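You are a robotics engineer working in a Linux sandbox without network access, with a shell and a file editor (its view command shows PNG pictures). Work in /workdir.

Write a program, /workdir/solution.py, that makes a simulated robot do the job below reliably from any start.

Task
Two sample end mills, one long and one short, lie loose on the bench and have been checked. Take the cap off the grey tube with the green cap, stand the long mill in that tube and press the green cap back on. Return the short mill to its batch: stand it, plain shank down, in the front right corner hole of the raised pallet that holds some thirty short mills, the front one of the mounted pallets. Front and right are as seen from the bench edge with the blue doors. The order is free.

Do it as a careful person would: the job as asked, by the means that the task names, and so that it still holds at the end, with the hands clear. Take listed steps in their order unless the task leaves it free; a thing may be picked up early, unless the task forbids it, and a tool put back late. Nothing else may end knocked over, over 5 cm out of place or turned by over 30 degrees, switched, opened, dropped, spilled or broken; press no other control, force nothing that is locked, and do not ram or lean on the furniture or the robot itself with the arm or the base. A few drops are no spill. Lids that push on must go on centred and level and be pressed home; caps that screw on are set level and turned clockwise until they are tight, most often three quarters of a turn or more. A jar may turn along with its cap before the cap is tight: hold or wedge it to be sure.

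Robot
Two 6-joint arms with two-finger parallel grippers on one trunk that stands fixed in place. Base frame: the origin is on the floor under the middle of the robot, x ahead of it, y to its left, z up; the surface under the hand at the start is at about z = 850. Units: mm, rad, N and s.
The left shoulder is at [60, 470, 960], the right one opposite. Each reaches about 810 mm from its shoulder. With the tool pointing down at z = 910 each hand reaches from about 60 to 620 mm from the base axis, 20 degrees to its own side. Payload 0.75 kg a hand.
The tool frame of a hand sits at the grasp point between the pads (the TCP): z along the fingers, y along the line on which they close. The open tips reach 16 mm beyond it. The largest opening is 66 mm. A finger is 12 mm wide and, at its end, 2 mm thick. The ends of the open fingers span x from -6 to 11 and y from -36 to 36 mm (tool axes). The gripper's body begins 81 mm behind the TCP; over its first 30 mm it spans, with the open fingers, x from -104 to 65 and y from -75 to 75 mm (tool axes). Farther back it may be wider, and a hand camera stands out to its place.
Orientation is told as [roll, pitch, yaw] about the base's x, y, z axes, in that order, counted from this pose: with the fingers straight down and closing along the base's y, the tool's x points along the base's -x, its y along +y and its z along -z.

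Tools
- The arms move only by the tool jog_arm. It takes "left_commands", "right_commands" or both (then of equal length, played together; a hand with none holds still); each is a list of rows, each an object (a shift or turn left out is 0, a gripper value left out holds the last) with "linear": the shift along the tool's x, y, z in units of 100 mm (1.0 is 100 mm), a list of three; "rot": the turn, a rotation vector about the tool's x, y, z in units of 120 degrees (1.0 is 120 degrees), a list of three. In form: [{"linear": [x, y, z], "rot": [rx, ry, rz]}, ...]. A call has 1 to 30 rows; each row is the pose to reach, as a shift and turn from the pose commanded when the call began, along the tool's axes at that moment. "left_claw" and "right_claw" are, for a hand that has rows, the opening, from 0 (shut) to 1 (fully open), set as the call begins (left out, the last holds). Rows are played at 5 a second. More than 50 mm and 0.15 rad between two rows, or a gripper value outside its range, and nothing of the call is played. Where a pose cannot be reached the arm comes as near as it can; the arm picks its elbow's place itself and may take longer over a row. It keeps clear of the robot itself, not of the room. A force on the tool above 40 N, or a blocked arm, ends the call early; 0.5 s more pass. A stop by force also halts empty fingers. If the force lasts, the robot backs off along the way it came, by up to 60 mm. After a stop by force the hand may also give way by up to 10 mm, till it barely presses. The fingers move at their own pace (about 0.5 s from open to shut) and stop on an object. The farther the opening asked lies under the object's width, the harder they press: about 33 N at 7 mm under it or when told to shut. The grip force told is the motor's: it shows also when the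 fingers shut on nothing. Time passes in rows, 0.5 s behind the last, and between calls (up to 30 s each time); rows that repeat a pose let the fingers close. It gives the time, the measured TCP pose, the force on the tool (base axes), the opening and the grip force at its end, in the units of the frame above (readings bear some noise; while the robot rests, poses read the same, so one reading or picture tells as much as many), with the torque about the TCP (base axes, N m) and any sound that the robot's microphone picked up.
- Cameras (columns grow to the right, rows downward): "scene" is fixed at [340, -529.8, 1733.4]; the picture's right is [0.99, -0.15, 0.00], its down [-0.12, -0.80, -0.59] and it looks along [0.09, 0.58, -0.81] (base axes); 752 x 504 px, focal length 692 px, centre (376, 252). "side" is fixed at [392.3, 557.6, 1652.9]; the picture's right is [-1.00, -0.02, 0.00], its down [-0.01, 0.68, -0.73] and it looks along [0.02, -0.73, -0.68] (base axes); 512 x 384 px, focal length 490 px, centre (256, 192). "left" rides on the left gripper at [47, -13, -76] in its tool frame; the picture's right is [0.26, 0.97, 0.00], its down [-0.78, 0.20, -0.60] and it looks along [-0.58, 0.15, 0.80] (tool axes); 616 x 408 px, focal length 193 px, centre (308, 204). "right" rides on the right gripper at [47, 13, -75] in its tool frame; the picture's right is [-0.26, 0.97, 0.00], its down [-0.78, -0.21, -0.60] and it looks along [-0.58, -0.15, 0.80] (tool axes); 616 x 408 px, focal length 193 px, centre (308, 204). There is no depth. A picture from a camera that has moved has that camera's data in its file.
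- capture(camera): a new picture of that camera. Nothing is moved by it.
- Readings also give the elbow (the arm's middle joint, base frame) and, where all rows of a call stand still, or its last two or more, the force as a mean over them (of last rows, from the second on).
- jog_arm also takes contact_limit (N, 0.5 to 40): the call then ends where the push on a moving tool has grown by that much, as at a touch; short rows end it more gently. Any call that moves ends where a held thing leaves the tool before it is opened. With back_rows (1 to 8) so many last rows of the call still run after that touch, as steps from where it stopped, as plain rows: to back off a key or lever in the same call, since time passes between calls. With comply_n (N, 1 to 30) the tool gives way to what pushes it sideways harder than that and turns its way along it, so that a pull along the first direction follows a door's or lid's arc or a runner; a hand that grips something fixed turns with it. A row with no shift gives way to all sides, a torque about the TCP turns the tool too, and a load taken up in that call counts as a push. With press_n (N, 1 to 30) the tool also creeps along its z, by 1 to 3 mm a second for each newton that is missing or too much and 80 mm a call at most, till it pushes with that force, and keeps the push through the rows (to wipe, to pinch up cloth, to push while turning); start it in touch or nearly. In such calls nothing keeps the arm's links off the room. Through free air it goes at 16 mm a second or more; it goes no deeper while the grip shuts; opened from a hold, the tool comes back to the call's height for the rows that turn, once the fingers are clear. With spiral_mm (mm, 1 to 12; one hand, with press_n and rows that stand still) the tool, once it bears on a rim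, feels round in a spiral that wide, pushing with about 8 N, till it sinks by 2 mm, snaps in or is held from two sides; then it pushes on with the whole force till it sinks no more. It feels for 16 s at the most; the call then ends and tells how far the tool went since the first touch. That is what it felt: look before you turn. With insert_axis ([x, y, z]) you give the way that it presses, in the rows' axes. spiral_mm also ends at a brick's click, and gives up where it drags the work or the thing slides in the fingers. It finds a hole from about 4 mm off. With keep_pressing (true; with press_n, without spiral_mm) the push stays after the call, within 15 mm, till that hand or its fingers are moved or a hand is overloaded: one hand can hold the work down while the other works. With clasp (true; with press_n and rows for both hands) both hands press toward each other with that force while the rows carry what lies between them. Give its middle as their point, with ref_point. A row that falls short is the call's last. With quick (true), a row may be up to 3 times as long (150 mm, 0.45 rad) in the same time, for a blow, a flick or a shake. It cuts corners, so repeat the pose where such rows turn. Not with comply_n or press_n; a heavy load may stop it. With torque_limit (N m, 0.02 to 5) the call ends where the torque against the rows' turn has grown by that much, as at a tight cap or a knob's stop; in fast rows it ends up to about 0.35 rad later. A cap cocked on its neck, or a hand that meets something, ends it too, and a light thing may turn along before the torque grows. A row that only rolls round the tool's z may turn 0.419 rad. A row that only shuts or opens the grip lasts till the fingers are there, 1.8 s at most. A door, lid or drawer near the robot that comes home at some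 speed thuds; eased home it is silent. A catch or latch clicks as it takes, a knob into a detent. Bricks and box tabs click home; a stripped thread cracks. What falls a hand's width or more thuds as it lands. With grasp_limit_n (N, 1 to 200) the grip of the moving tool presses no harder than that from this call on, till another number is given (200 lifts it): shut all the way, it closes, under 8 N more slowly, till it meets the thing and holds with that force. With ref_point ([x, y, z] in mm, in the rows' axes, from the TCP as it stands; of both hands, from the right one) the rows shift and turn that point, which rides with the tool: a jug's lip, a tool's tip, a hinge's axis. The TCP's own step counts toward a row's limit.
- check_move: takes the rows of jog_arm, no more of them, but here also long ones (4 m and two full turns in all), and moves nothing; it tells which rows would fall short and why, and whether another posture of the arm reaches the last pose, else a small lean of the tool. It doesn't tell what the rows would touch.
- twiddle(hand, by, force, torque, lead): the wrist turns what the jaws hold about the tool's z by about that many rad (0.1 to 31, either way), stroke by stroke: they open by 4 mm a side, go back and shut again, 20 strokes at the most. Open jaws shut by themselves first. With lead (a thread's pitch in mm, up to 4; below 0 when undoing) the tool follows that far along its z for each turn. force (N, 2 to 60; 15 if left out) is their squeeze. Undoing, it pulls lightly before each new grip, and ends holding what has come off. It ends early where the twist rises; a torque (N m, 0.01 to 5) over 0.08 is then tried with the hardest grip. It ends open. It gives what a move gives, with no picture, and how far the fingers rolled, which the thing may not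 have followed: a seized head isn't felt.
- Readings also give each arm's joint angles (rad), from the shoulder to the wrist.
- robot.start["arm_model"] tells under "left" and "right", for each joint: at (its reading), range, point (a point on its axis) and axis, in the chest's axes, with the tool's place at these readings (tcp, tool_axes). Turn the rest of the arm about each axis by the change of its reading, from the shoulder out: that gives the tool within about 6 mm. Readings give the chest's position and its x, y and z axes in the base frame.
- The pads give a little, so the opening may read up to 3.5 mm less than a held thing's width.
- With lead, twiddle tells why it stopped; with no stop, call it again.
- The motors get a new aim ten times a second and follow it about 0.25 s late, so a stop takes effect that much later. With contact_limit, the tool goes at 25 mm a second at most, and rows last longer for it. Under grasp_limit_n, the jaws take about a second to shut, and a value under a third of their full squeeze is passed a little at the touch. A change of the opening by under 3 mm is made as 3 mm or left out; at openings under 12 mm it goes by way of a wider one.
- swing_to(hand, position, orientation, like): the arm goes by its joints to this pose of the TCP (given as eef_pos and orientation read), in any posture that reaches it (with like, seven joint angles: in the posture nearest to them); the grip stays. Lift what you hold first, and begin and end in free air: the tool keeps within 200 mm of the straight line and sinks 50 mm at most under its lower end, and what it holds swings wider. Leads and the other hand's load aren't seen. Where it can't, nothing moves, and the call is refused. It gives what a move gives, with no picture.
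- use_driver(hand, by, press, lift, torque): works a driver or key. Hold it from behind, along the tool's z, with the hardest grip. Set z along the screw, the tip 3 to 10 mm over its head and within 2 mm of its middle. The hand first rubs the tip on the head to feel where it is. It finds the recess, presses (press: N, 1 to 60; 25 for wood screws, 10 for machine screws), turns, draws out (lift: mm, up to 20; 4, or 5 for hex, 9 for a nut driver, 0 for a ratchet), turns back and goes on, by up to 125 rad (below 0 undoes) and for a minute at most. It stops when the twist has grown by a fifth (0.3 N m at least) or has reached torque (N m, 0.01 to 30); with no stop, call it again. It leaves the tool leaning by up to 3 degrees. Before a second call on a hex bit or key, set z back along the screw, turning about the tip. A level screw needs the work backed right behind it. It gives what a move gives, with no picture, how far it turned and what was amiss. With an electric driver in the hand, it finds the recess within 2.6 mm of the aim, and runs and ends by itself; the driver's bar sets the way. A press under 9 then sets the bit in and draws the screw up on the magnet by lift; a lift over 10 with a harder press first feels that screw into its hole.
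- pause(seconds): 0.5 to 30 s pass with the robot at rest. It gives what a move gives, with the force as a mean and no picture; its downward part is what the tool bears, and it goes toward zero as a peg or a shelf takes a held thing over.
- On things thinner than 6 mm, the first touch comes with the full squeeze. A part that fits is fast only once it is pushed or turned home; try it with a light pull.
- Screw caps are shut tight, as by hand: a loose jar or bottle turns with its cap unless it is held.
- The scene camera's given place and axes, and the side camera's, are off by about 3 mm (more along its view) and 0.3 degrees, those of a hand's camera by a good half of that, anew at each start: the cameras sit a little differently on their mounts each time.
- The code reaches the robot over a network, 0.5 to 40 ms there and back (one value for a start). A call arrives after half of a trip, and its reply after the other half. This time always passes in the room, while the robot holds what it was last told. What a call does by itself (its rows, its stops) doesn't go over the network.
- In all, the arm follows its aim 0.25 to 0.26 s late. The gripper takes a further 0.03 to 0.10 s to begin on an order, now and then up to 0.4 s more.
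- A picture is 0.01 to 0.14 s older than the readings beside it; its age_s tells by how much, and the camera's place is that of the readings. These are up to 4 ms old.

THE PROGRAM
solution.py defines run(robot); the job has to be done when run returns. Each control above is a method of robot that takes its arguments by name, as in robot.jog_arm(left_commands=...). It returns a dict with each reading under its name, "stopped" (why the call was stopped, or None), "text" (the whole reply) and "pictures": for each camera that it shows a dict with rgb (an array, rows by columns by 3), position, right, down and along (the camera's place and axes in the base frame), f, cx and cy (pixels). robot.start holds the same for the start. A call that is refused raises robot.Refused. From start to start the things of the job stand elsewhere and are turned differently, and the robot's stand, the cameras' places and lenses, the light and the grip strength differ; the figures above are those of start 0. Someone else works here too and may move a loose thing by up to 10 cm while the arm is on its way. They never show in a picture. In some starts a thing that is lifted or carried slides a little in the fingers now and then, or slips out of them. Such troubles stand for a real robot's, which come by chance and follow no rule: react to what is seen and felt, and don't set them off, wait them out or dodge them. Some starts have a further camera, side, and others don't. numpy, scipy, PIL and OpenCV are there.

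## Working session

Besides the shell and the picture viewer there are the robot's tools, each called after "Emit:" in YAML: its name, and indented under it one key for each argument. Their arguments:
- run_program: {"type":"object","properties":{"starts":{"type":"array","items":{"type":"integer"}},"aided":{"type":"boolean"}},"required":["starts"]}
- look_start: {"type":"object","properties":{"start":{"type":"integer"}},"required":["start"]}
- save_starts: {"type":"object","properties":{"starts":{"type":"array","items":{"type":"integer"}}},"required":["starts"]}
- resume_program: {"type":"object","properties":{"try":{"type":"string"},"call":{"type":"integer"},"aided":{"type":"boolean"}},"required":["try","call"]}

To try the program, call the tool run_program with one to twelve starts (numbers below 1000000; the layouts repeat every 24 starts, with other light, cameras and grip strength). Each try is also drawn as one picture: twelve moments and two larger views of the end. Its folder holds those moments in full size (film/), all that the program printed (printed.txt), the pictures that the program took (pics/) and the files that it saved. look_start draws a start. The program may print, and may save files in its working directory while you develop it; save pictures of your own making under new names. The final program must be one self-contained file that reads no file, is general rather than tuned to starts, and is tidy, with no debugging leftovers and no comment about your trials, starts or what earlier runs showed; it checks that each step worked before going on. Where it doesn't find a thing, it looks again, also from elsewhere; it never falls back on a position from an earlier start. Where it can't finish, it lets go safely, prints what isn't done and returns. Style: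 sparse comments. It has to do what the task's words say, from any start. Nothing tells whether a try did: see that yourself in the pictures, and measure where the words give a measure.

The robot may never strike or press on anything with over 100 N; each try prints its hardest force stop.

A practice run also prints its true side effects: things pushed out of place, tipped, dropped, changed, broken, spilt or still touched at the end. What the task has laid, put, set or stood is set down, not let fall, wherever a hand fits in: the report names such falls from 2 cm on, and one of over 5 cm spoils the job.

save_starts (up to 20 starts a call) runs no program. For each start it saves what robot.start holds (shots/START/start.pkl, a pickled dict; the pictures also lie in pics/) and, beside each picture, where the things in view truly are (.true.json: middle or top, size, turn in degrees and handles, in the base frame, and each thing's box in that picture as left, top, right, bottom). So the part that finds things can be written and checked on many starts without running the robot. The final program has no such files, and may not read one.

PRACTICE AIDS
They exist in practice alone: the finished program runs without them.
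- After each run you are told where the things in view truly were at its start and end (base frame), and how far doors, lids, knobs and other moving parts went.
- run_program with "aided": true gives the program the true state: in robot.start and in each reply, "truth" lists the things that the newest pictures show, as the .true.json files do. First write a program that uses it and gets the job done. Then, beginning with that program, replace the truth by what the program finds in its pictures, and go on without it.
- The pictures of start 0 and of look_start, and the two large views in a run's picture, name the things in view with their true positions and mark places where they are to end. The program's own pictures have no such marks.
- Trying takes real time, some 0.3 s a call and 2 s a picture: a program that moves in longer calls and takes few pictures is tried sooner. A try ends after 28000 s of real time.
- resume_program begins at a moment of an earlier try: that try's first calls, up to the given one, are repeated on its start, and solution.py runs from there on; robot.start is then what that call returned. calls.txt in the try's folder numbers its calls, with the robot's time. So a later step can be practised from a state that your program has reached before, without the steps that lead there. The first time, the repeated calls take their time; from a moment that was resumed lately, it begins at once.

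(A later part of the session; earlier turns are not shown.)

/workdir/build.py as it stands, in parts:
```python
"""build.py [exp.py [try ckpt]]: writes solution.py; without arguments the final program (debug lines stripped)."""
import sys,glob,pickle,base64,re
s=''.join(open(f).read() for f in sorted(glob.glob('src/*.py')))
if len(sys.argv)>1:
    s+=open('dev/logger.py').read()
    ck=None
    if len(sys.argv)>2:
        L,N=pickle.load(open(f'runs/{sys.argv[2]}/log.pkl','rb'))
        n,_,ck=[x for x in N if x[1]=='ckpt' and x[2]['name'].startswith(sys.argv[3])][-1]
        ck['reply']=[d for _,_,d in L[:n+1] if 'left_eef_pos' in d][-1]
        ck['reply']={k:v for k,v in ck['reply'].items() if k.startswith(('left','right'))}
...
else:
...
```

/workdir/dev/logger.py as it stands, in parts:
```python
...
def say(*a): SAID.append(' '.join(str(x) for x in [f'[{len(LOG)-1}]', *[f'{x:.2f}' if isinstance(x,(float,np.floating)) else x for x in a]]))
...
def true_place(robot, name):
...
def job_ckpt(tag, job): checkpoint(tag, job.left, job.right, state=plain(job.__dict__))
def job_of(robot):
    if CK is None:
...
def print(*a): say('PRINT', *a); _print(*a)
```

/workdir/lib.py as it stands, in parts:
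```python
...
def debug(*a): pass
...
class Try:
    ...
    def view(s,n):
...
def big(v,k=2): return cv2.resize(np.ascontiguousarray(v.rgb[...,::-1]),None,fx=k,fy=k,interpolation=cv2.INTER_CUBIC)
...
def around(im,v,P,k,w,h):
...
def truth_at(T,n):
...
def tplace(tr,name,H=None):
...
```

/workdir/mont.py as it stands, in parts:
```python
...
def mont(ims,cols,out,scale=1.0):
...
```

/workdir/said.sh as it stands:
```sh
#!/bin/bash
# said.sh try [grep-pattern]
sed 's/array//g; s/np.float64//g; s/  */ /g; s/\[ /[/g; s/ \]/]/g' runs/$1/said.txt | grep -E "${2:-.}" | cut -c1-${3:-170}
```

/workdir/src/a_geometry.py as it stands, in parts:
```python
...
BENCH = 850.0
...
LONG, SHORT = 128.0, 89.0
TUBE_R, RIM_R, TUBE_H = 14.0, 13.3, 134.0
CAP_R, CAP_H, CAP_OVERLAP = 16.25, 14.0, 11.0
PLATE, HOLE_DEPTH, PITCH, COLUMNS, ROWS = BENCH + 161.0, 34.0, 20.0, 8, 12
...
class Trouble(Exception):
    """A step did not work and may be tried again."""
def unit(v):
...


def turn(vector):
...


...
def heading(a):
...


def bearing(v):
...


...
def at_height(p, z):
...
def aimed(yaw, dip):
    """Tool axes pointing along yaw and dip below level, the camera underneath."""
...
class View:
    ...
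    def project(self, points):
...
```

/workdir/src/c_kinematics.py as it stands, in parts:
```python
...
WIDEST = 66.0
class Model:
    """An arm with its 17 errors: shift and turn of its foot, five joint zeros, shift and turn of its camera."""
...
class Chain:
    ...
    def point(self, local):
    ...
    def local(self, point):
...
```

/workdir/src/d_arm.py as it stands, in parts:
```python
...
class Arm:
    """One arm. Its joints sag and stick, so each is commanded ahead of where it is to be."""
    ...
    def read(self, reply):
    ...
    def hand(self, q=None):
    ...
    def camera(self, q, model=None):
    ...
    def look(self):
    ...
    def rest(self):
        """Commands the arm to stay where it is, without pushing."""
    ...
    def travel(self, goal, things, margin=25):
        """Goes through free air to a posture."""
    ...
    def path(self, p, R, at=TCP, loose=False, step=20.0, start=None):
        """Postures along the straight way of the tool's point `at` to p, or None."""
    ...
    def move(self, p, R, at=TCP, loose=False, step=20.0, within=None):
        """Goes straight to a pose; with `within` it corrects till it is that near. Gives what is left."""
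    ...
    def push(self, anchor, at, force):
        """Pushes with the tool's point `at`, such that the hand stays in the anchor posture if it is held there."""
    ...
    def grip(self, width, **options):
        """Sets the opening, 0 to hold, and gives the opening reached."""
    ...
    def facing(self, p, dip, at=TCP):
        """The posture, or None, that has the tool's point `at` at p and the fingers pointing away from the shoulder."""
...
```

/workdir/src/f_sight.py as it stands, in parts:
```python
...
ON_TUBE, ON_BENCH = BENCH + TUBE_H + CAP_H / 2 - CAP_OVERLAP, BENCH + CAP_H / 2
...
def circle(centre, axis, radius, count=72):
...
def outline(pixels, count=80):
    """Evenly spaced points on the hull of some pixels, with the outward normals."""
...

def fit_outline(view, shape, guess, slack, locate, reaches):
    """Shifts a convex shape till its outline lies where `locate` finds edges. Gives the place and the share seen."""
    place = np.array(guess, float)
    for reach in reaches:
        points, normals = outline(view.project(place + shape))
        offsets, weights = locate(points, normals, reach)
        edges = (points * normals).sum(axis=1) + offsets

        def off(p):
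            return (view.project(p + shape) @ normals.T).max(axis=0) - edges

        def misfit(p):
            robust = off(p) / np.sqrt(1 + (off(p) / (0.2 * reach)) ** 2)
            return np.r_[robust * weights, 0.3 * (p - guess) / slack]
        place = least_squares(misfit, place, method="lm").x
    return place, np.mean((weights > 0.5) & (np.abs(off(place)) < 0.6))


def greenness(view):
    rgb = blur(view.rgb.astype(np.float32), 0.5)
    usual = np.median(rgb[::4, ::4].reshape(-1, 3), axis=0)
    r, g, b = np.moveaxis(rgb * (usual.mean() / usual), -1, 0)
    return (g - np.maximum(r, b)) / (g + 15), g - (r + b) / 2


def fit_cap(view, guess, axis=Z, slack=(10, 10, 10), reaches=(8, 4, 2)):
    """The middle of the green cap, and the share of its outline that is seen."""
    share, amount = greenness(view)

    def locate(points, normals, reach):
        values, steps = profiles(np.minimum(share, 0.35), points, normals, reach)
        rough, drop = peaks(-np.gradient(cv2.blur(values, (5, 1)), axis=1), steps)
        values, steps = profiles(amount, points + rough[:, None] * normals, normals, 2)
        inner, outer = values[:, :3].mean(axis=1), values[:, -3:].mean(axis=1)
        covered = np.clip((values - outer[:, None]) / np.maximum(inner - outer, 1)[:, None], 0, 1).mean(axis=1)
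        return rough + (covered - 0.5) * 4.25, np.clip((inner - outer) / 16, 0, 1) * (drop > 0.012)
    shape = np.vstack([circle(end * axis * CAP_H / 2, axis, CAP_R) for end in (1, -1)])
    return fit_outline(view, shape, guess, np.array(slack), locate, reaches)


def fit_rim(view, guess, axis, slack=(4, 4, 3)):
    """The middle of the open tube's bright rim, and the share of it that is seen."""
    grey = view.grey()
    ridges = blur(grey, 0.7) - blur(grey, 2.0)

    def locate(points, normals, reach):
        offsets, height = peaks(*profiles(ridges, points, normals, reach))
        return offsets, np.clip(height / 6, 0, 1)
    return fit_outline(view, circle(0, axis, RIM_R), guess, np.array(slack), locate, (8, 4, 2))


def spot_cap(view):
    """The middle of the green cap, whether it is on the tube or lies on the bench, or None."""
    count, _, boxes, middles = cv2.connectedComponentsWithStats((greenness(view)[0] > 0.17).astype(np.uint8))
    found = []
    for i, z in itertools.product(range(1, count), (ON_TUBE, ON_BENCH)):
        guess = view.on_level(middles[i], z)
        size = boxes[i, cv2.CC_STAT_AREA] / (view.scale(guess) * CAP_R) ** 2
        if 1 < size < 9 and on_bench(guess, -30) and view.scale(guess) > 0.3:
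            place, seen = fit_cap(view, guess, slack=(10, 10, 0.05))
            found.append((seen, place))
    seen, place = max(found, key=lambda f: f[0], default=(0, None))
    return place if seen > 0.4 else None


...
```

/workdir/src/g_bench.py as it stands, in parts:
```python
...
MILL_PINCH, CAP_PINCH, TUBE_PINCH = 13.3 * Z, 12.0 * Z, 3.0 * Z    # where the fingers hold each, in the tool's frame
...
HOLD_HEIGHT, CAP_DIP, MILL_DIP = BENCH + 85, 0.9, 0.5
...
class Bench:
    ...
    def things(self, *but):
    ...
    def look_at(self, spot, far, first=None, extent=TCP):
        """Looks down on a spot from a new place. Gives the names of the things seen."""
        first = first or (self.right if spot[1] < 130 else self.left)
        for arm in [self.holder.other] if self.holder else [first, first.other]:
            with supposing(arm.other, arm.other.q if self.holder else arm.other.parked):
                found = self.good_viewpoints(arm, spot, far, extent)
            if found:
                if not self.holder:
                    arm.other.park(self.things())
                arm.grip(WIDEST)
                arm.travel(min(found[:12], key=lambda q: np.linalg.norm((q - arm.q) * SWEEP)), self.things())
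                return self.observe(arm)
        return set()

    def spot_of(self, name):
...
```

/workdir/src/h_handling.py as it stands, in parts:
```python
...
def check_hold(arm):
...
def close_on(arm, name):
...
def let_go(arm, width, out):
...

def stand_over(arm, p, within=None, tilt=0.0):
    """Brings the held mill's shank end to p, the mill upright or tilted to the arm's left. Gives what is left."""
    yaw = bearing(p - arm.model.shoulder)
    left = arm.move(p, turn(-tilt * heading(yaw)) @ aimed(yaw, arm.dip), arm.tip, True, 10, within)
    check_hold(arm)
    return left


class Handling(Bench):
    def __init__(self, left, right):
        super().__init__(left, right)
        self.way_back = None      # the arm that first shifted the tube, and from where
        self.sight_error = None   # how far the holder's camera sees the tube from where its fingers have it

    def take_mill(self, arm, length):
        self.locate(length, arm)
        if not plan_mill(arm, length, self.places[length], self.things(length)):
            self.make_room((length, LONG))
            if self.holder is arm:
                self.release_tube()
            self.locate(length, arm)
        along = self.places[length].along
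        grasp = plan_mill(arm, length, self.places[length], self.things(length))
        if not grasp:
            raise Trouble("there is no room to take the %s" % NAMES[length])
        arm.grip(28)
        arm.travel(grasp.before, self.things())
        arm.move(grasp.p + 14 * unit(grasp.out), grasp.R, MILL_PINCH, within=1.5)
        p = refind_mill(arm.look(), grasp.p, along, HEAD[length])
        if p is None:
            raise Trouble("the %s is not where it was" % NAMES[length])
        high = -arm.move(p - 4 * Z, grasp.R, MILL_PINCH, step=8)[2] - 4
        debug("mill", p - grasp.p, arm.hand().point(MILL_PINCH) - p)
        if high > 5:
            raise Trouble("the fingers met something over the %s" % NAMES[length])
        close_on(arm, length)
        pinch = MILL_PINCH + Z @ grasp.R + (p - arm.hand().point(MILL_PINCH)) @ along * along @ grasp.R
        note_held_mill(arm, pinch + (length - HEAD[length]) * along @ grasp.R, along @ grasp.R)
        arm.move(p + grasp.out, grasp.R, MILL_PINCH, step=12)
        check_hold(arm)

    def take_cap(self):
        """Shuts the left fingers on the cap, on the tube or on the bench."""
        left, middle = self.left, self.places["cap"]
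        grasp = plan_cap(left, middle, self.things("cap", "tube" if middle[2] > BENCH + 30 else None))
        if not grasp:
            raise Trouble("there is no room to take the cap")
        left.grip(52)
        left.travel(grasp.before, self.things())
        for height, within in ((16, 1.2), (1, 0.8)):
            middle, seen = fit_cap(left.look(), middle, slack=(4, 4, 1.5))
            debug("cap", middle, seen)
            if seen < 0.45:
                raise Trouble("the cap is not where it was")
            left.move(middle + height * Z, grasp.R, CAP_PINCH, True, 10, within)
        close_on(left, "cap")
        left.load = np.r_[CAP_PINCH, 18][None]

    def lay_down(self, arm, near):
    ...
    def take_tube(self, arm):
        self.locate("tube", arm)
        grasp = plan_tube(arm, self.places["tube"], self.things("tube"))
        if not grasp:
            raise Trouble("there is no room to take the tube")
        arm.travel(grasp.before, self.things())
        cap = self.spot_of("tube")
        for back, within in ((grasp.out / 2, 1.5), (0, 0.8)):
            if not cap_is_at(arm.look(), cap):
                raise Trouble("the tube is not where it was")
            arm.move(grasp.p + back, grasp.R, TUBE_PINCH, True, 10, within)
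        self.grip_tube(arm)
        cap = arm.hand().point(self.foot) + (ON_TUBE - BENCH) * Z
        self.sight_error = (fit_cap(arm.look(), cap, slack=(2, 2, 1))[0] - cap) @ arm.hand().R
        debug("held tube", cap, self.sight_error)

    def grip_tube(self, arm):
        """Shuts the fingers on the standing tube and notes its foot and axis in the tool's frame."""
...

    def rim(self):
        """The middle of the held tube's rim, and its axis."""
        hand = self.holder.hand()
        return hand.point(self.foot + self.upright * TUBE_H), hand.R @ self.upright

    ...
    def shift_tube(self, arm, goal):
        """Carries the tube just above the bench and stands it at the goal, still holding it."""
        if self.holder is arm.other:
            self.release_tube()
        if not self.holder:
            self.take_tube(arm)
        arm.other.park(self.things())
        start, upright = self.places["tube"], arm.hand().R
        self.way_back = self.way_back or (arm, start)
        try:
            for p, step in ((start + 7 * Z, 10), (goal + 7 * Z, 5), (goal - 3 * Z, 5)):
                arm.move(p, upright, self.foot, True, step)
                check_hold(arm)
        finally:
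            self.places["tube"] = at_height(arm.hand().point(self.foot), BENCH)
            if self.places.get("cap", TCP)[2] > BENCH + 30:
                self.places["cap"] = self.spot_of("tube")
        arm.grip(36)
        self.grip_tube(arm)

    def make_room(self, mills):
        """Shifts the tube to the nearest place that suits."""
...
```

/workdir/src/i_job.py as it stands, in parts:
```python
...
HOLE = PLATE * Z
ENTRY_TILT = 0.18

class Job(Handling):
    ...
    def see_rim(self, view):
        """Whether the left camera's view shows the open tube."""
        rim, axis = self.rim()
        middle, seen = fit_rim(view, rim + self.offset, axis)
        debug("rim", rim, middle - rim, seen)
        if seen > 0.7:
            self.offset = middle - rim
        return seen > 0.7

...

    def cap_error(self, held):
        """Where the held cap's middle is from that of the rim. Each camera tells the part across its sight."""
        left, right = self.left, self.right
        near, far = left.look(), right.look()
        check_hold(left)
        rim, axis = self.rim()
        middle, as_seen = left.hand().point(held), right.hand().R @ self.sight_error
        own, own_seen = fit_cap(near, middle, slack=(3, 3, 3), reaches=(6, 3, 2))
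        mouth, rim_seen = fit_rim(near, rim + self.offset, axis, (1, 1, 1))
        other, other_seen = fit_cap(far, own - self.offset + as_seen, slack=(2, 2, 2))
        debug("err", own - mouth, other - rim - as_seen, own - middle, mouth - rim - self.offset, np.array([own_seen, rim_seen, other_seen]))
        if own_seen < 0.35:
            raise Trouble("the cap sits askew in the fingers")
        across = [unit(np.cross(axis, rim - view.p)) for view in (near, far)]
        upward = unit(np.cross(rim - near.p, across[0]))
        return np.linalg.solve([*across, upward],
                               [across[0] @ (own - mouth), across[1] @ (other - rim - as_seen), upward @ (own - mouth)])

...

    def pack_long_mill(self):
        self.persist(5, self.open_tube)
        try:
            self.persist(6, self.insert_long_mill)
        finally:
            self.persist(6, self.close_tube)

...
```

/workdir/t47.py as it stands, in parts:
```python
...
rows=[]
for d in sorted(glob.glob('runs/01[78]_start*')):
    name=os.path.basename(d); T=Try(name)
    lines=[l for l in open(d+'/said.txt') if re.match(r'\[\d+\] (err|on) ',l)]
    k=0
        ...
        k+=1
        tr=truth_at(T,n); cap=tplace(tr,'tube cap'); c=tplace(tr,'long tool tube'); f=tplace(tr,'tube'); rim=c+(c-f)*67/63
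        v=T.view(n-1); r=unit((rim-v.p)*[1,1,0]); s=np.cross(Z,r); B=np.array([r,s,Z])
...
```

```bash
cd /workdir && cat dev/logger.py
```

```text
# ======== development only ========
import pickle, traceback, time, base64
np.set_printoptions(precision=1, suppress=True, linewidth=200)
LOG = []; NOTES = []
class Logger:
    def __init__(s, robot):
        s.r = robot; s.start = robot.start; s.Refused = robot.Refused; s.n = 0; s.truth = {}
        s.keep('start', {}, robot.start)
    def keep(s, name, kw, rep):
        d = dict(rep); d['pictures'] = {c: {k: v for k, v in p.items() if k != 'rgb'} for c, p in rep.get('pictures', {}).items()}
        LOG.append((name, kw, d))
        for t in rep.get('truth') or []:
            if t['name'] == 'short end mill' or (t['name'] == 'tube cap' and t['centre'][1] > 500 and abs(t['centre'][2]-940) < 2): continue
            s.truth[t['name']] = t
    def __getattr__(s, name):
        def f(**kw):
            rep = getattr(s.r, name)(**kw); s.keep(name, kw, rep); return rep
        return f
def note(tag, **kw): NOTES.append((len(LOG) - 1, tag, kw))
SAID = []
def say(*a): SAID.append(' '.join(str(x) for x in [f'[{len(LOG)-1}]', *[f'{x:.2f}' if isinstance(x,(float,np.floating)) else x for x in a]]))
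_look = Arm.look
def _noted_look(self):
    v = _look(self); note('look', side=self.side, p=v.p, R=v.R, f=v.f, c=v.c, q=self.q, width=self.width, hand=(self.hand().p, self.hand().R), other=(self.other.hand().p, self.other.hand().R, self.other.width)); return v
Arm.look = _noted_look
def arm_state(a): return dict(holds=a.holds, tip=a.tip, dip=a.dip, errors=a.model.errors, load=a.load, command=a.command, mount=a.mount, random=a.random)
def checkpoint(tag, left, right, **extra):
    note('ckpt', name=tag, left=pickle.loads(pickle.dumps(arm_state(left))), right=pickle.loads(pickle.dumps(arm_state(right))), truth=dict(left.robot.truth), extra=pickle.loads(pickle.dumps(extra)))
def restore(robot, ck):
    arms = []
    for side in ('left', 'right'):
        a = Arm.__new__(Arm); st = ck[side]
        a.robot, a.side, a.nominal, a.model = robot, side, Model(side, np.zeros(17)), Model(side, st['errors'])
        a.load, a.command, a.mount, a.heard, a.parked = st['load'], st['command'], st['mount'], '', np.array([0.2 * SIGNS[side][0], -0.35, 1.55, 0, 1.6, 0])
        a.holds, a.tip, a.dip = st.get('holds'), st.get('tip', TCP), st.get('dip', 0)
        a.still = False; a.random = st.get('random', np.random.default_rng(1)); a.read(ck['reply']); arms.append(a)
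    arms[0].other, arms[1].other = arms[1], arms[0]
    robot.truth = {**ck['truth'], **robot.truth}
    return arms
def dev_run(robot, main):
    try: main(Logger(robot))
    except Trouble as e: print('TROUBLE', e); say(traceback.format_exc())
    except Exception: print(traceback.format_exc()[-500:]); say(traceback.format_exc())
    finally: pickle.dump((LOG, NOTES), open('log.pkl', 'wb')); open('said.txt', 'w').write('\n'.join(SAID) + '\n')
def true_place(robot, name):
    H = robot.truth['front pallet front right hole']['top']; t = robot.truth[name]
    return np.array(t.get('centre', t.get('top'))) - [H[0], H[1], 0]
def plain(v):
    if isinstance(v, Arm): return ('ARM', v.side)
    if isinstance(v, Mill): return ('MILL', tuple(v))
    if isinstance(v, dict): return {k: plain(x) for k, x in v.items()}
    if isinstance(v, tuple): return tuple(plain(x) for x in v)
    return v
def unplain(v, arms):
    if isinstance(v, tuple) and len(v) == 2 and isinstance(v[0], str) and v[0] == 'ARM': return arms[v[1]]
    if isinstance(v, tuple) and len(v) == 2 and isinstance(v[0], str) and v[0] == 'MILL': return Mill(*v[1])
    if isinstance(v, dict): return {k: unplain(x, arms) for k, x in v.items()}
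    if isinstance(v, tuple): return tuple(unplain(x, arms) for x in v)
    return v
def job_ckpt(tag, job): checkpoint(tag, job.left, job.right, state=plain(job.__dict__))
def job_of(robot):
    if CK is None:
        left, right = calibrated_arms(robot); checkpoint('cal', left, right); say('calibrated')
    else: left, right = restore(robot, CK)
    job = Job(left, right); job.__dict__.update(unplain(CK['extra'].get('state', {}), dict(left=left, right=right)) if CK else {})
    return job
def debug(*a):
    if a[0] == 'done': job_ckpt(a[1], a[2]); a = a[:2]
    say(*a)
_print = print
def print(*a): say('PRINT', *a); _print(*a)
```

```bash
cd /workdir && cat > t48.py <<'E'
from lib import *
import re
np.set_printoptions(precision=1,suppress=True,linewidth=200,sign=' ')
out=[]
for d in sorted(glob.glob('runs/01[78]_start*')):
    name=os.path.basename(d); T=Try(name)
    ck=[k for n,t,k in T.N if t=='ckpt'][0]; model=Model('left',ck['left']['errors']); nominal=Model('left',np.zeros(17))
    lines=[(int(l[1:l.index(']')]),l) for l in open(d+'/said.txt') if re.match(r'\[\d+\] (cap|rim) ',l)]
    for i in range(2,len(lines)):
        if ' rim ' in lines[i][1] and ' cap ' in lines[i-1][1]:
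            n1,n2=lines[i-1][0],lines[i][0]
            v1,v2=T.view(n1),T.view(n2)
            tr=truth_at(T,n1); c1=tplace(tr,'tube cap')
            if c1[2]>900: continue
            # closing call
            k=next(j for j in range(n1,n2) if T.L[j][1].get('left_claw')==0); rep=T.L[k][2]
            a=Arm.__new__(Arm); a.side='left'; a.nominal=nominal; a.model=model; a.read(rep); h=a.hand()
            tr=truth_at(T,n2); cap=tplace(tr,'tube cap'); c=tplace(tr,'long tool tube'); f=tplace(tr,'tube'); rim=c+(c-f)*67/63
            p2,R2=T.looks[n2]['hand']; r=unit((rim-v2.p)*[1,1,0]); B=np.array([r,np.cross(Z,r),Z])
            res=[]
            for zs in (1.5,0.05):
                m=fit_cap(v1,at_height(c1,ON_BENCH),slack=(4,4,zs))[0]; held=h.local(m)*[1,0,1]
                mouth=fit_rim(v2,at_height(rim,984),Z,(4,4,3 if zs>1 else zs))[0]
                res.append(B@(p2+R2@held-mouth-(cap-rim)))
                if zs>1:
                    own=fit_cap(v2,p2+R2@held,slack=(3,3,3),reaches=(6,3,2))[0]; res.append(B@(own-mouth-(cap-rim))); extra=(B@(m-c1),B@(mouth-rim),held)
            print(name,n2,'grasp',res[0],'own',res[1],'heights',res[2],'bench fit',extra[0],'rim fit',extra[1],'held',extra[2]); out.append(res)
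out=np.array(out); print(out.mean(0),out.std(0))
E
python t48.py
```

```text
017_start0 334 grasp [ 2.6  0.4 -1.3] own [-0.7 -0.   1.1] heights [ 1.4  0.6 -0.2] bench fit [ 1.4  1.5 -1.4] rim fit [ 0.1  0.4 -1.3] held [ 2.6 -0.  13.8]
017_start1 359 grasp [ 2.2 -0.6 -1.5] own [ 2.6  0.3 -0.2] heights [ 0.8 -0.2 -0.2] bench fit [ 2.1 -0.3 -2.3] rim fit [-0.2 -1.  -1. ] held [  3.4   0.   14.3]
017_start2 301 grasp [ 2.6  0.4 -0.6] own [ 1.9  0.1 -0.1] heights [ 2.1  0.8 -0.4] bench fit [ 2.1  0.5 -1.8] rim fit [ 0.4  0.1 -1.7] held [  2.4   0.   14.6]
018_start20 403 grasp [-0.7 -0.4  0.5] own [-0.2  0.7  0.7] heights [-0.7  0.2  0.1] bench fit [ 1.5  4.5 -2.3] rim fit [ 2.5 -1.1 -2.7] held [  3.3   0.   14.2]
018_start20 553 grasp [-0.8 -0.2  0.2] own [-0.2  0.8  0.9] heights [-0.8  0.3 -0.1] bench fit [ 1.4  3.  -2.1] rim fit [ 2.1 -1.2 -2.5] held [  3.4   0.   14.7]
018_start4 316 grasp [-1.1  0.4  0.8] own [-0.7 -0.1  0.8] heights [-1.7  0.6  1.4] bench fit [ 2.3 -0.7 -1.5] rim fit [ 2.4 -0.6 -0.9] held [  3.1   0.   14. ]
018_start5 313 grasp [ 2.1 -0.4 -2.2] own [ 2.7 -0.4 -0.7] heights [ 1.8 -0.2 -1.9] bench fit [ 1.2  0.6 -0.8] rim fit [-0.6  0.4 -0.5] held [  3.6   0.   14.5]
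018_start5 436 grasp [ 2.7 -0.2 -2.3] own [ 2.3  0.1 -0.5] heights [ 1.6  0.  -1.2] bench fit [ 1.2  0.9 -1.1] rim fit [-0.1 -0.3 -0. ] held [ 3.  -0.  14.2]
018_start5 568 grasp [ 0.9 -0.5 -1.1] own [ 0.1 -0.4  0.8] heights [-0.2 -0.2 -0.2] bench fit [ 2.2  0.5 -1.4] rim fit [ 1.7  0.6 -0.5] held [ 3.1 -0.  14. ]
018_start5 706 grasp [ 0.7 -0.4 -2.3] own [ 1.  -0.4  0. ] heights [ 0.  -0.1 -1.6] bench fit [ 1.1  0.7 -1.3] rim fit [ 1.6  0.8 -0.7] held [ 3.6 -0.  14.4]
018_start5 754 grasp [ 0.7 -0.3 -1.5] own [ 0.8 -0.2  0.1] heights [-0.3  0.  -0.6] bench fit [ 2.   0.7 -1.5] rim fit [ 1.3  0.5 -0.6] held [ 3. -0. 14.]
018_start5 863 grasp [ 1.   0.1 -1.8] own [ 0.4  0.1 -0.2] heights [ 0.1  0.3 -1.1] bench fit [ 1.3  0.4 -1.2] rim fit [ 1.8  0.4 -0.5] held [ 3.6 -0.  13.4]
018_start7 319 grasp [ 1.5 -0.1  0.2] own [ 0.7 -0.7  0.6] heights [ 0.7  0.2  0.9] bench fit [ 2.7 -0.2 -1.5] rim fit [ 1.5 -0.3 -0.9] held [ 3.2 -0.  14.3]
018_start8 327 grasp [ 0.8  0.5 -1. ] own [ 0.6  1.   0.3] heights [-0.6  0.7  0.2] bench fit [ 1.6  0.3 -1.8] rim fit [ 0.6 -1.7 -0.6] held [  3.6   0.   14.3]
[[ 1.1 -0.1 -1. ]
 [ 0.8  0.1  0.2]
 [ 0.3  0.2 -0.3]] [[ 1.2  0.4  1. ]
 [ 1.1  0.5  0.5]
 [ 1.1  0.3  0.9]]
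```

```bash
cd /workdir
python - <<'E'
import re
p='/workdir/src/a_geometry.py'; s=open(p).read()
s=s.replace("14.0, 13.3, 134.0","14.0, 13.1, 134.0").replace("16.25, 14.0, 11.0","15.9, 14.0, 11.0"); open(p,'w').write(s)
p='/workdir/src/h_handling.py'; s=open(p).read()
s=s.replace('''        arm.travel(grasp.before, self.things())
        cap = self.spot_of("tube")
''','''        arm.grip(WIDEST)
        arm.travel(grasp.before, self.things())
        cap = self.spot_of("tube")
''')
s=s.replace('''        self.grip_tube(arm)
        cap = arm.hand().point(self.foot) + (ON_TUBE - BENCH) * Z
        self.sight_error = (fit_cap(arm.look(), cap, slack=(2, 2, 1))[0] - cap) @ arm.hand().R
        debug("held tube", cap, self.sight_error)
''','''        self.grip_tube(arm)
''')
s=s.replace('''        self.way_back = None      # the arm that first shifted the tube, and from where
        self.sight_error = None   # how far the holder's camera sees the tube from where its fingers have it
''','''        self.way_back = None   # the arm that first shifted the tube, and from where
''')
s=s.replace('''        for height, within in ((16, 1.2), (1, 0.8)):
''','''        for height, within in ((16, 1.2), (2.5, 0.8)):
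''')
s=s.replace('''        close_on(left, "cap")
        left.load = np.r_[CAP_PINCH, 18][None]
''','''        close_on(left, "cap")
        left.load, left.tip, left.dip = np.r_[CAP_PINCH, 18][None], left.hand().local(middle - CAP_H / 2 * Z), CAP_DIP
''')
s=s.replace('''"""Brings the held mill's shank end to p, the mill upright or tilted to the arm's left. Gives what is left."""''','''"""Brings the held thing's lower end to p, upright or tilted to the arm's left. Gives what is left."""''')
open(p,'w').write(s)
p='/workdir/src/i_job.py'; s=open(p).read()
a=s.index('    def cap_error'); b=s.index('    def pack_long_mill')
s=s[:a]+'''    def see_cap_over_rim(self):
        """Measures the held cap and the rim under it in one picture. Gives the middle of the rim."""
        left = self.left
        view, hand = left.look(), left.hand()
        check_hold(left)
        middle, seen = fit_cap(view, hand.point(left.tip) + CAP_H / 2 * Z, slack=(3, 3, 3), reaches=(6, 3, 2))
        debug("own", middle - CAP_H / 2 * Z - hand.point(left.tip), seen)
        if seen < 0.4:
            raise Trouble("the cap sits askew in the fingers")
        if not self.see_rim(view):
            raise Trouble("the open tube is not seen")
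        left.tip = hand.local(middle - CAP_H / 2 * Z)
        return self.rim()[0] + self.offset

    def hook_cap(self, mouth):
        """Hooks the tilted cap's low edge over the rim, draws it against the tube and levels it. Tells if it went on."""
        left = self.left
        aside = np.cross(Z, heading(bearing(mouth - left.model.shoulder)))
        stand_over(left, mouth + 4 * aside + 8 * Z, (0.8, 0.8, 1.5), CAP_TILT)
        a = stand_over(left, mouth + 4 * aside - 2 * Z, tilt=CAP_TILT)
        b = stand_over(left, mouth - 4 * aside - 4 * Z, tilt=CAP_TILT)
        short = stand_over(left, mouth - aside - 9 * Z)
        debug("on", a, b, short)
        return short[2] > -4

    def close_tube(self):
        left = self.left
        self.locate("cap", left)
        self.take_cap()
        left.move(left.hand().p + 45 * Z, left.hand().R, loose=True)
        check_hold(left)
        hover = left.facing(self.rim()[0] + self.offset + 28 * Z, CAP_DIP, left.tip)
        if hover is None:
            raise Trouble("the tube is out of reach")
        left.travel(hover, self.things("cap"))
        ahead = heading(bearing(self.rim()[0] - left.model.shoulder))
        for shift in (0, -2, 2):
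            mouth = self.see_cap_over_rim()
            if self.hook_cap(mouth + shift * ahead):
                return self.press_cap()
            stand_over(left, mouth + 28 * Z)
        raise Trouble("the cap did not go on")

    def press_cap(self):
        left, axis = self.left, self.rim()[1]
        anchor, left.heard = left.q, ""
        for force in range(6, 35, 4):
            if left.push(anchor, left.tip, -axis * force) or "snap" in left.heard:
                break
        left.rest()
        debug("pressed", force, left.heard)
        if "snap" not in left.heard:
            raise Trouble("the cap did not snap home")
        let_go(left, 52, 45 * Z)
        middle, seen = fit_cap(left.look(), self.rim()[0] + self.offset - (CAP_OVERLAP - CAP_H / 2) * axis, slack=(2, 2, 2))
        debug("closed", middle - self.rim()[0] - self.offset, seen)
        if seen < 0.45:
            raise Trouble("the cap is not seen on the tube")
        self.places["cap"] = self.spot_of("tube")

'''+s[b:]
s=s.replace("ENTRY_TILT = 0.18","ENTRY_TILT, CAP_TILT = 0.18, 0.15")
open(p,'w').write(s)
E
cat > dev/x8.py <<'E'
def main(robot):
    job = job_of(robot); left = job.left
    job.locate("cap", left); job.take_cap()
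    left.move(left.hand().p + 45 * Z, left.hand().R, loose=True)
    left.travel(left.facing(job.rim()[0] + job.offset + 28 * Z, CAP_DIP, left.tip), job.things("cap"))
    job_ckpt('hover', job)
    ahead = heading(bearing(job.rim()[0] - left.model.shoulder)); aside = np.cross(Z, ahead); B = np.array([ahead, aside, Z])
    for er, es, ez in ((0,0,0),(2,0,0),(-2,0,0),(3.5,0,0),(-3.5,0,0),(0,1.5,0),(0,-1.5,0),(1.5,0,2),(-1.5,0,-2),(0,0,0)):
        mouth = job.see_cap_over_rim()
        ok = job.hook_cap(mouth + er * ahead + es * aside + ez * Z)
        left.look()
        cap, c, f = (true_place(robot, n) for n in ('tube cap', 'long tool tube', 'tube'))
        say('RESULT', (er, es, ez), ok, B @ (cap - c - (c - f) * 67 / 63), robot.truth['tube cap']['tilt'], robot.truth['long tool tube']['tilt'], c, left.heard)
        stand_over(left, left.hand().point(left.tip) + 14 * Z)
        stand_over(left, mouth + 28 * Z)
E
python build.py dev/x8.py 018_start5 insert_long
```

```text
resume at call 284
```

Emit:
resume_program:
  try: "018_start5"
  call: 284
  aided: true

```text
start 5: the program ran to its end; ended at 470 s after 130 calls; force stops 0; side effects: tube is still touched; tube/cap is still touched; picture: runs/019_start5/film.png
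truly, at the start (base frame, mm): long tool tube middle [333.0, 101.0, 917.0], turned 69.0 degrees; long sample mill middle [341.0, 200.0, 855.0], turned -90.0 degrees; tube top [333.0, 101.0, 854.0], turned 69.0 degrees; short sample mill middle [361.0, -70.0, 855.0], turned -90.0 degrees; front pallet front right hole top [631.0, -57.0, 977.0], turned -90.0 degrees; tube cap middle [333.0, 101.0, 980.0], turned 69.0 degrees; short end mill middle [631.0, 43.0, 1021.0], turned 136.0 degrees; short end mill middle [631.0, 23.0, 1021.0], turned -108.0 degrees; pulse key middle [596.0, -625.0, 909.0], slid to -0.0 (shut 0.0, open 4.0); short end mill middle [651.0, 44.0, 1021.0], turned 82.0 degrees; short end mill middle [631.0, 4.0, 1021.0], turned 157.0 degrees; short end mill middle [651.0, 23.0, 1021.0], turned 79.0 degrees; short end mill middle [651.0, 4.0, 1021.0], turned -174.0 degrees; short end mill middle [671.0, 43.0, 1021.0], turned 147.0 degrees; short end mill middle [671.0, 24.0, 1021.0], turned 44.0 degrees
truly, at the end (base frame, mm): long tool tube middle [332.0, 100.0, 918.0], turned 73.0 degrees; long sample mill middle [328.0, 96.0, 918.0], turned 48.0 degrees; tube top [333.0, 103.0, 855.0], turned 73.0 degrees; short sample mill middle [631.0, -56.0, 1021.0], turned 113.0 degrees; front pallet front right hole top [631.0, -56.0, 977.0], turned -90.0 degrees; tube cap middle [331.0, 98.0, 1018.0], turned 74.0 degrees; short end mill middle [631.0, 43.0, 1021.0], turned 136.0 degrees; short end mill middle [631.0, 23.0, 1021.0], turned -108.0 degrees; short end mill middle [631.0, 4.0, 1021.0], turned 157.0 degrees; short end mill middle [651.0, 44.0, 1021.0], turned 82.0 degrees; short end mill middle [651.0, 23.0, 1021.0], turned 79.0 degrees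; short end mill middle [651.0, 4.0, 1021.0], turned -174.0 degrees; short end mill middle [671.0, 43.0, 1021.0], turned 147.0 degrees; short end mill middle [671.0, 24.0, 1021.0], turned 44.0 degrees; short end mill middle [671.0, 4.0, 1021.0], turned -128.0 degrees; short end mill middle [691.0, 43.0, 1021.0], turned 86.0 degrees
truly, parts that move: pulse key slides from 0 (shut) to 4 (open) mm: -0 at the start, -0 to -0 on the way, -0 at the end; measure key slides from 0 (shut) to 4 (open) mm: -0 at the start, -0 to -0 on the way, -0 at the end; gauge probe slides from 0 (shut) to 80 (open) mm: 0 at the start, 0 to 0 on the way, 0 at the end
```

```bash
cd /workdir && ./said.sh 019_start5 . 200
```

```text
[6] sees left {'cap': ([-273.5, 336.5, 857.])}
[12] cap [-272.1 336.2 856.7] 0.89
[16] cap [-271.8 334.7 856.8] 0.85
[26] own [-0.5 -0.4 1.8] 0.57
[26] rim [-298.6 157.1 984.1] [-2.8 -1.4 0.8] 0.93
[30] on [0.1 -0.1 -1.6] [-2.6 -1.5 -1.5] [-0.7 -0.4 -0.7]
[32] RESULT (0, 0, 0) True [0.8 -0.5 0.1] 2 2 [-300. 157. 917.] 
[36] own [-0.2 0.6 0.4] 0.65
[36] rim [-299. 157.3 984.] [-3.9 -1. 2.2] 0.81
[40] on [-0.6 -0.3 -0.9] [-2.8 -2.3 -2.2] [-0.4 -1.1 -0.3]
[42] RESULT (2, 0, 0) True [-0. 0.2 -1.] 2 2 [-300. 157. 918.] 
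[46] own [-0.2 0. 0.] 0.65
[46] rim [-299.1 157.3 984.] [-4. -1.4 2.4] 0.78
[52] on [-0.2 0.3 -1.4] [-4.5 -2.5 -3.2] [-3.9 0.4 -7.9]
[54] RESULT (-2, 0, 0) False [-1.9 2.8 9.1] 4 3 [-300. 156. 917.] 
[58] own [-1.1 1.4 0.4] 0.65
[58] rim [-298.8 157.1 984.] [-1.7 -3.7 -0.3] 0.76
[64] on [-1.9 0.6 -6.2] [-7.8 -2.8 -7.6] [-5. 0. -11.]
[66] RESULT (3.5, 0, 0) False [7.5 1.9 9.1] 1 3 [-298. 156. 917.] 
[70] own [2.2 -2.7 -1.5] 0.56
[70] rim [-297.6 156.3 984.3] [-2.1 -3.5 -0.5] 0.78
[74] on [-1.5 0.8 -4.] [-4.8 -1.5 -5.6] [-3.9 0.6 -9.5]
[76] RESULT (-3.5, 0, 0) False [-2.5 2. 7.] 1 3 [-299. 156. 918.] 
[80] own [-0. -0.4 -0.1] 0.56
[80] rim [-298.1 156.7 984.2] [-2. -4. -0.4] 0.81
[84] on [-0.4 0.5 -2.2] [-1.4 -0.8 -2.5] [0.2 0.9 -0.7]
[86] RESULT (0, 1.5, 0) True [-0.3 1.6 -2.] 2 3 [-300. 156. 918.] 
[90] own [0.2 -0.3 -0.3] 0.59
[90] rim [-298.5 156.9 984.] [-1.6 -3.9 -0.6] 0.74
[94] on [0.4 0.2 -3.2] [-4.4 -3. -5.2] [-3.5 -0.4 -9.]
[96] RESULT (0, -1.5, 0) False [-0.9 0.8 6.] 1 3 [-299. 156. 918.] 
[100] own [-0.4 0.6 0.4] 0.60
[100] rim [-298.2 156.7 984.1] [-1.6 -4. -0.3] 0.81
[106] on [0.7 -1.3 -0.3] [-2. -1.8 -1.2] [-0.3 -0.3 0.5]
[108] RESULT (1.5, 0, 2) True [1.3 0.4 -1.] 2 3 [-299. 156. 918.] 
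[112] own [0.1 -0. -0.] 0.61
[112] rim [-297.7 156.3 984.2] [-1.6 -4.5 -0.7] 0.75
[116] on [-0.4 0.8 -4.8] [-2.7 -0.8 -4.7] [-0.4 0.6 -2.3]
[118] RESULT (-1.5, 0, -2) True [-0.7 -0.6 -3.] 2 3 [-299. 156. 918.] 
[122] own [0.2 -0.5 -0.2] 0.51
[122] rim [-298.5 156.8 984.2] [-1.5 -4.3 -0.9] 0.75
[126] on [0.7 1.3 -2.3] [-2.4 -1.3 -1.1] [-0.4 0.1 -0.2]
[128] RESULT (0, 0, 0) True [-0.9 0.8 -3.] 2 3 [-300. 156. 918.] 
```

```bash
cd /workdir && cat > t49.py <<'E'
from lib import *
T=Try(sys.argv[1]); ims=[]
for n in map(int,sys.argv[2:]):
    v=T.view(n); tr=truth_at(T,n); cap=tplace(tr,'tube cap'); c=tplace(tr,'long tool tube'); f=tplace(tr,'tube'); rim=c+(c-f)*67/63
    im=big(v,4); ims.append(around(im,v,(cap+rim)/2-5*Z,4,400,520))
mont(ims,4,'v/a.png',0.8)
E
python t49.py 019_start5 26 36 58 100 32 54 66 96
```

```text
(no output)
```

View /workdir/v/a.png

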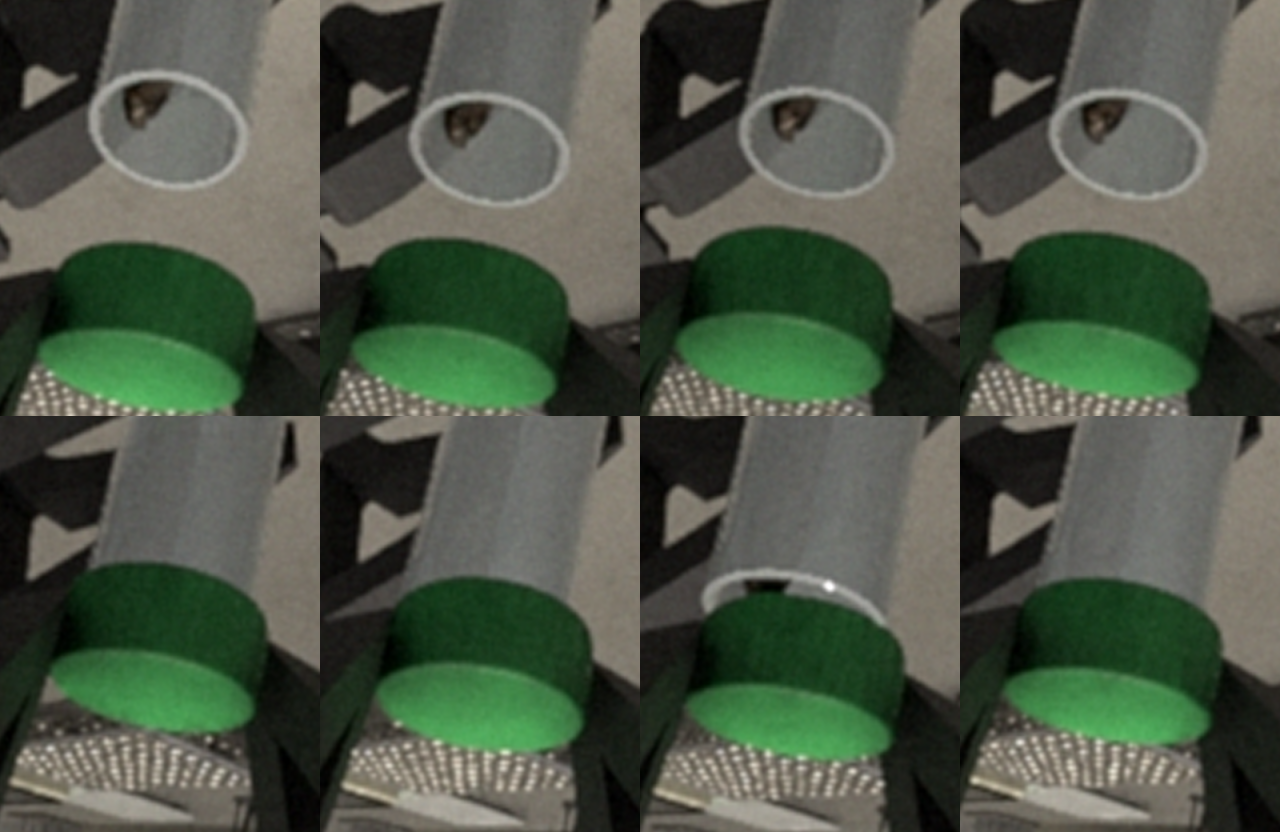

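```bash
cd /workdir && python - <<'E'
p='/workdir/src/f_sight.py'; s=open(p).read()
a=s.index('def fit_outline'); b=s.index('def greenness')
s=s[:a]+'''def fit_outline(view, shape, guess, slack, locate, reaches):
    """Shifts and tips a convex shape till its outline lies where `locate` finds edges. `slack` is the doubt in x, y, z
    and in its lean toward the camera. Gives the place and the share of the outline that is seen."""
    change, hinge = np.zeros(4), unit(np.cross(Z, guess - view.p))

    def pixels(by):
        return view.project(guess + by[:3] + shape @ turn(by[3] * hinge))
    for reach in reaches:
        points, normals = outline(pixels(change))
        offsets, weights = locate(points, normals, reach)
        edges = (points * normals).sum(axis=1) + offsets

        def off(by):
            return (pixels(by) @ normals.T).max(axis=0) - edges

        def misfit(by):
            robust = off(by) / np.sqrt(1 + (off(by) / (0.2 * reach)) ** 2)
            return np.r_[robust * weights, 0.3 * by / slack]
        change = least_squares(misfit, change, x_scale=[1, 1, 1, 0.02]).x
    debug("lean", np.degrees(change[3]))
    return guess + change[:3], np.mean((weights > 0.5) & (np.abs(off(change)) < 0.6))


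'''.replace('change','found')+s[b:]
s=s.replace("def fit_cap(view, guess, axis=Z, slack=(10, 10, 10), reaches=(8, 4, 2)):","def fit_cap(view, guess, slack):")
s=s.replace('''    shape = np.vstack([circle(end * axis * CAP_H / 2, axis, CAP_R) for end in (1, -1)])
    return fit_outline(view, shape, guess, np.array(slack), locate, reaches)''','''    shape = np.vstack([circle(end * Z * CAP_H / 2, Z, CAP_R) for end in (1, -1)])
    return fit_outline(view, shape, guess, np.array(slack), locate, (8, 4, 2))''')
s=s.replace("def fit_rim(view, guess, axis, slack=(4, 4, 3)):","def fit_rim(view, guess):")
s=s.replace("circle(0, axis, RIM_R), guess, np.array(slack), locate","circle(0, Z, RIM_R), guess, np.array([4, 4, 0.3, 0.05]), locate")
s=s.replace("fit_cap(view, guess, slack=(10, 10, 0.05))","fit_cap(view, guess, (10, 10, 0.05, 0.001))")
open(p,'w').write(s)
p='/workdir/src/h_handling.py'; s=open(p).read()
s=s.replace("fit_cap(left.look(), middle, slack=(4, 4, 1.5))","fit_cap(left.look(), at_height(middle, self.places[\"cap\"][2]), (4, 4, 0.3, 0.001))")
s=s.replace('''def stand_over(arm, p, within=None, tilt=0.0):
    """Brings the held thing's lower end to p, upright or tilted to the arm's left. Gives what is left."""
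    yaw = bearing(p - arm.model.shoulder)
    left = arm.move(p, turn(-tilt * heading(yaw)) @ aimed(yaw, arm.dip), arm.tip, True, 10, within)''','''def stand_over(arm, p, within=None, tilt=0.0, nod=0.0):
    """Brings the held thing's lower end to p. Its top leans to the arm's left by `tilt`, ahead by `nod`. Gives what is left."""
    yaw = bearing(p - arm.model.shoulder)
    left = arm.move(p, turn(-tilt * heading(yaw)) @ aimed(yaw, arm.dip + nod), arm.tip, True, 10, within)''')
s=s.replace('''        arm.grip(36)
        self.grip_tube(arm)

''','''        self.seat_tube()

''')
s=s.replace('''    def rim(self):''','''    def seat_tube(self):
        """Lets the held tube stand by itself and grips it anew."""
        self.places["tube"] = at_height(self.holder.hand().point(self.foot), BENCH)
        self.holder.grip(36)
        self.grip_tube(self.holder)

    def rim(self):''')
open(p,'w').write(s)
p='/workdir/src/i_job.py'; s=open(p).read()
s=s.replace('''        rim, axis = self.rim()
        middle, seen = fit_rim(view, rim + self.offset, axis)''','''        rim = self.rim()[0]
        middle, seen = fit_rim(view, rim + self.offset * [1, 1, 0])''')
s=s.replace("slack=(3, 3, 3), reaches=(6, 3, 2))","(0.12, 0.12, 0.12, 0.05))")
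s=s.replace("* axis, slack=(2, 2, 2))","* axis, (2, 2, 2, 0.02))")
a=s.index('        aside = np.cross(Z, heading(bearing(mouth - left'); b=s.index('    def close_tube')
s=s[:a]+'''        ahead = heading(bearing(mouth - left.model.shoulder))
        stand_over(left, mouth + 5 * ahead + 11 * Z, (0.8, 0.8, 1.5), nod=CAP_NOD)
        a = stand_over(left, mouth + 5 * ahead + Z, nod=CAP_NOD)
        b = stand_over(left, mouth - 4 * ahead, nod=CAP_NOD)
        c = stand_over(left, mouth - 3 * ahead - 3 * Z, nod=CAP_NOD / 3)
        short = stand_over(left, mouth - ahead - 9 * Z)
        debug("on", *(np.array([ahead, np.cross(Z, ahead), Z]) @ v for v in (a, b, c, short)))
        return short[2] > -4

'''+s[b:]
s=s.replace("ENTRY_TILT, CAP_TILT = 0.18, 0.15","ENTRY_TILT, CAP_NOD = 0.18, 0.3")
s=s.replace('''        left = self.left
        self.locate("cap", left)
        self.take_cap()
''','''        left = self.left
        self.seat_tube()
        self.locate("cap", left)
        self.take_cap()
''')
open(p,'w').write(s)
E
grep -n "fit_cap\|fit_rim" src/*.py | cut -c1-170
sed -i 's/^    job.locate("cap", left); job.take_cap()/    job.seat_tube(); job.locate("cap", left); job.take_cap()/; s/((0,0,0),(2,0,0),(-2,0,0),(3.5,0,0),(-3.5,0,0),(0,1.5,0),(0,-1.5,0),(1.5,0,2),(-1.5,0,-2),(0,0,0))/((0,0,0),(2,0,0),(-2,0,0),(3,0,0),(-3,0,0),(0,1.5,0),(0,-1.5,0),(-1.5,0,2),(1.5,0,-2),(0,0,0))/' dev/x8.py
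cat > t50.py <<'E'
from lib import *
import lib
np.set_printoptions(precision=1,suppress=True,linewidth=200,sign=' ')
T=Try('019_start5')
leans=[]
lib.debug=lambda *a: leans.append(a[1])
for n in (26,36,46,58,70,80,90,100,112,122):
    v=T.view(n); tr=truth_at(T,n); cap=tplace(tr,'tube cap'); c=tplace(tr,'long tool tube'); f=tplace(tr,'tube'); rim=c+(c-f)*67/63
    r=unit((rim-v.p)*[1,1,0]); B=np.array([r,np.cross(Z,r),Z])
    m,s=fit_rim(v,at_height(rim+[1,1,0],984)); k,s2=fit_cap(v,cap,(.12,.12,.12,.05)); k2,s3=fit_cap(v,cap,(3,3,3,.05))
    print(n,B@(m-rim),round(s,2),B@(k-cap),round(s2,2),B@(k2-cap),round(s3,2),np.array(leans[-3:]),tr['tube cap']['tilt'],tr['long tool tube']['tilt'])
E
python t50.py; python build.py dev/x8.py 018_start5 insert_long
```

```text
src/f_sight.py:74:def fit_cap(view, guess, slack):
src/f_sight.py:89:def fit_rim(view, guess):
src/f_sight.py:108:            place, seen = fit_cap(view, guess, (10, 10, 0.05, 0.001))
src/h_handling.py:103:            middle, seen = fit_cap(left.look(), at_height(middle, self.places["cap"][2]), (4, 4, 0.3, 0.001))
src/i_job.py:89:        middle, seen = fit_rim(view, rim + self.offset * [1, 1, 0])
src/i_job.py:170:        middle, seen = fit_cap(view, hand.point(left.tip) + CAP_H / 2 * Z, (0.12, 0.12, 0.12, 0.05))
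src/i_job.py:221:        middle, seen = fit_cap(left.look(), self.rim()[0] + self.offset - (CAP_OVERLAP - CAP_H / 2) * axis, (2, 2, 2, 0.02))
26 [-1.4  0.4  0.1] 0.88 [ 0.1 -0.   0.1] 0.57 [ 0.1 -0.   0.1] 0.57 [ 0.7 -0.4 -0.3] 2 2
36 [ 1.6  0.1  1.2] 0.86 [ 0.2  0.1  0.4] 0.6 [-0.3  0.2  0.7] 0.68 [ 0.7 -0.2 -0.3] 2 2
46 [ 1.3  0.5 -1. ] 0.82 [ 0.   0.2  0.1] 0.65 [ 0.3  0.3 -0.1] 0.64 [ 0.4 -0.6 -0.5] 2 2
58 [ 0.5  1.6 -1.1] 0.78 [ 0.   0.1  0. ] 0.68 [ 0.2  0.1 -0.1] 0.68 [-0.2  3.   3.2] 3 3
70 [ 0.7  1.  -1. ] 0.76 [ 0.1  0.2  0.2] 0.65 [-0.2  0.4  0.3] 0.64 [-0.5 -2.3 -2.5] 2 3
80 [-0.2 -0.1 -1.1] 0.81 [ 0.1  0.1  0.2] 0.48 [ 0.4  0.5  0.4] 0.64 [-0.3 -3.8 -2.3] 3 3
90 [-0.7  0.1 -1.2] 0.75 [ 0.2  0.2  0.3] 0.72 [ 0.5  0.3  0.2] 0.71 [-0.5 -2.3 -1.9] 2 3
100 [ 0.1  0.1 -1.1] 0.81 [ 0.3 -0.2  0.7] 0.66 [ 0.3 -0.3  0.7] 0.69 [-0.3 -2.  -1.8] 2 3
112 [ 1.5  0.6 -1.1] 0.71 [ 0.1  0.4  0.2] 0.72 [ 0.2  0.6  0.2] 0.75 [-0.8 -2.  -1.9] 2 3
122 [-0.3 -0.3 -1.2] 0.78 [ 0.1  0.1  0.3] 0.64 [-0.1  0.2  0.4] 0.69 [-0.3 -2.3 -2.3] 2 3
resume at call 284
```

```bash
cd /workdir && sed -i 's/        if seen > 0.7:/        if seen > 0.55:/; s/        return seen > 0.7/        return seen > 0.55/' src/i_job.py && sed -i '/debug("lean"/d' src/f_sight.py && python build.py dev/x8.py 018_start5 insert_long
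```

```text
resume at call 284
```

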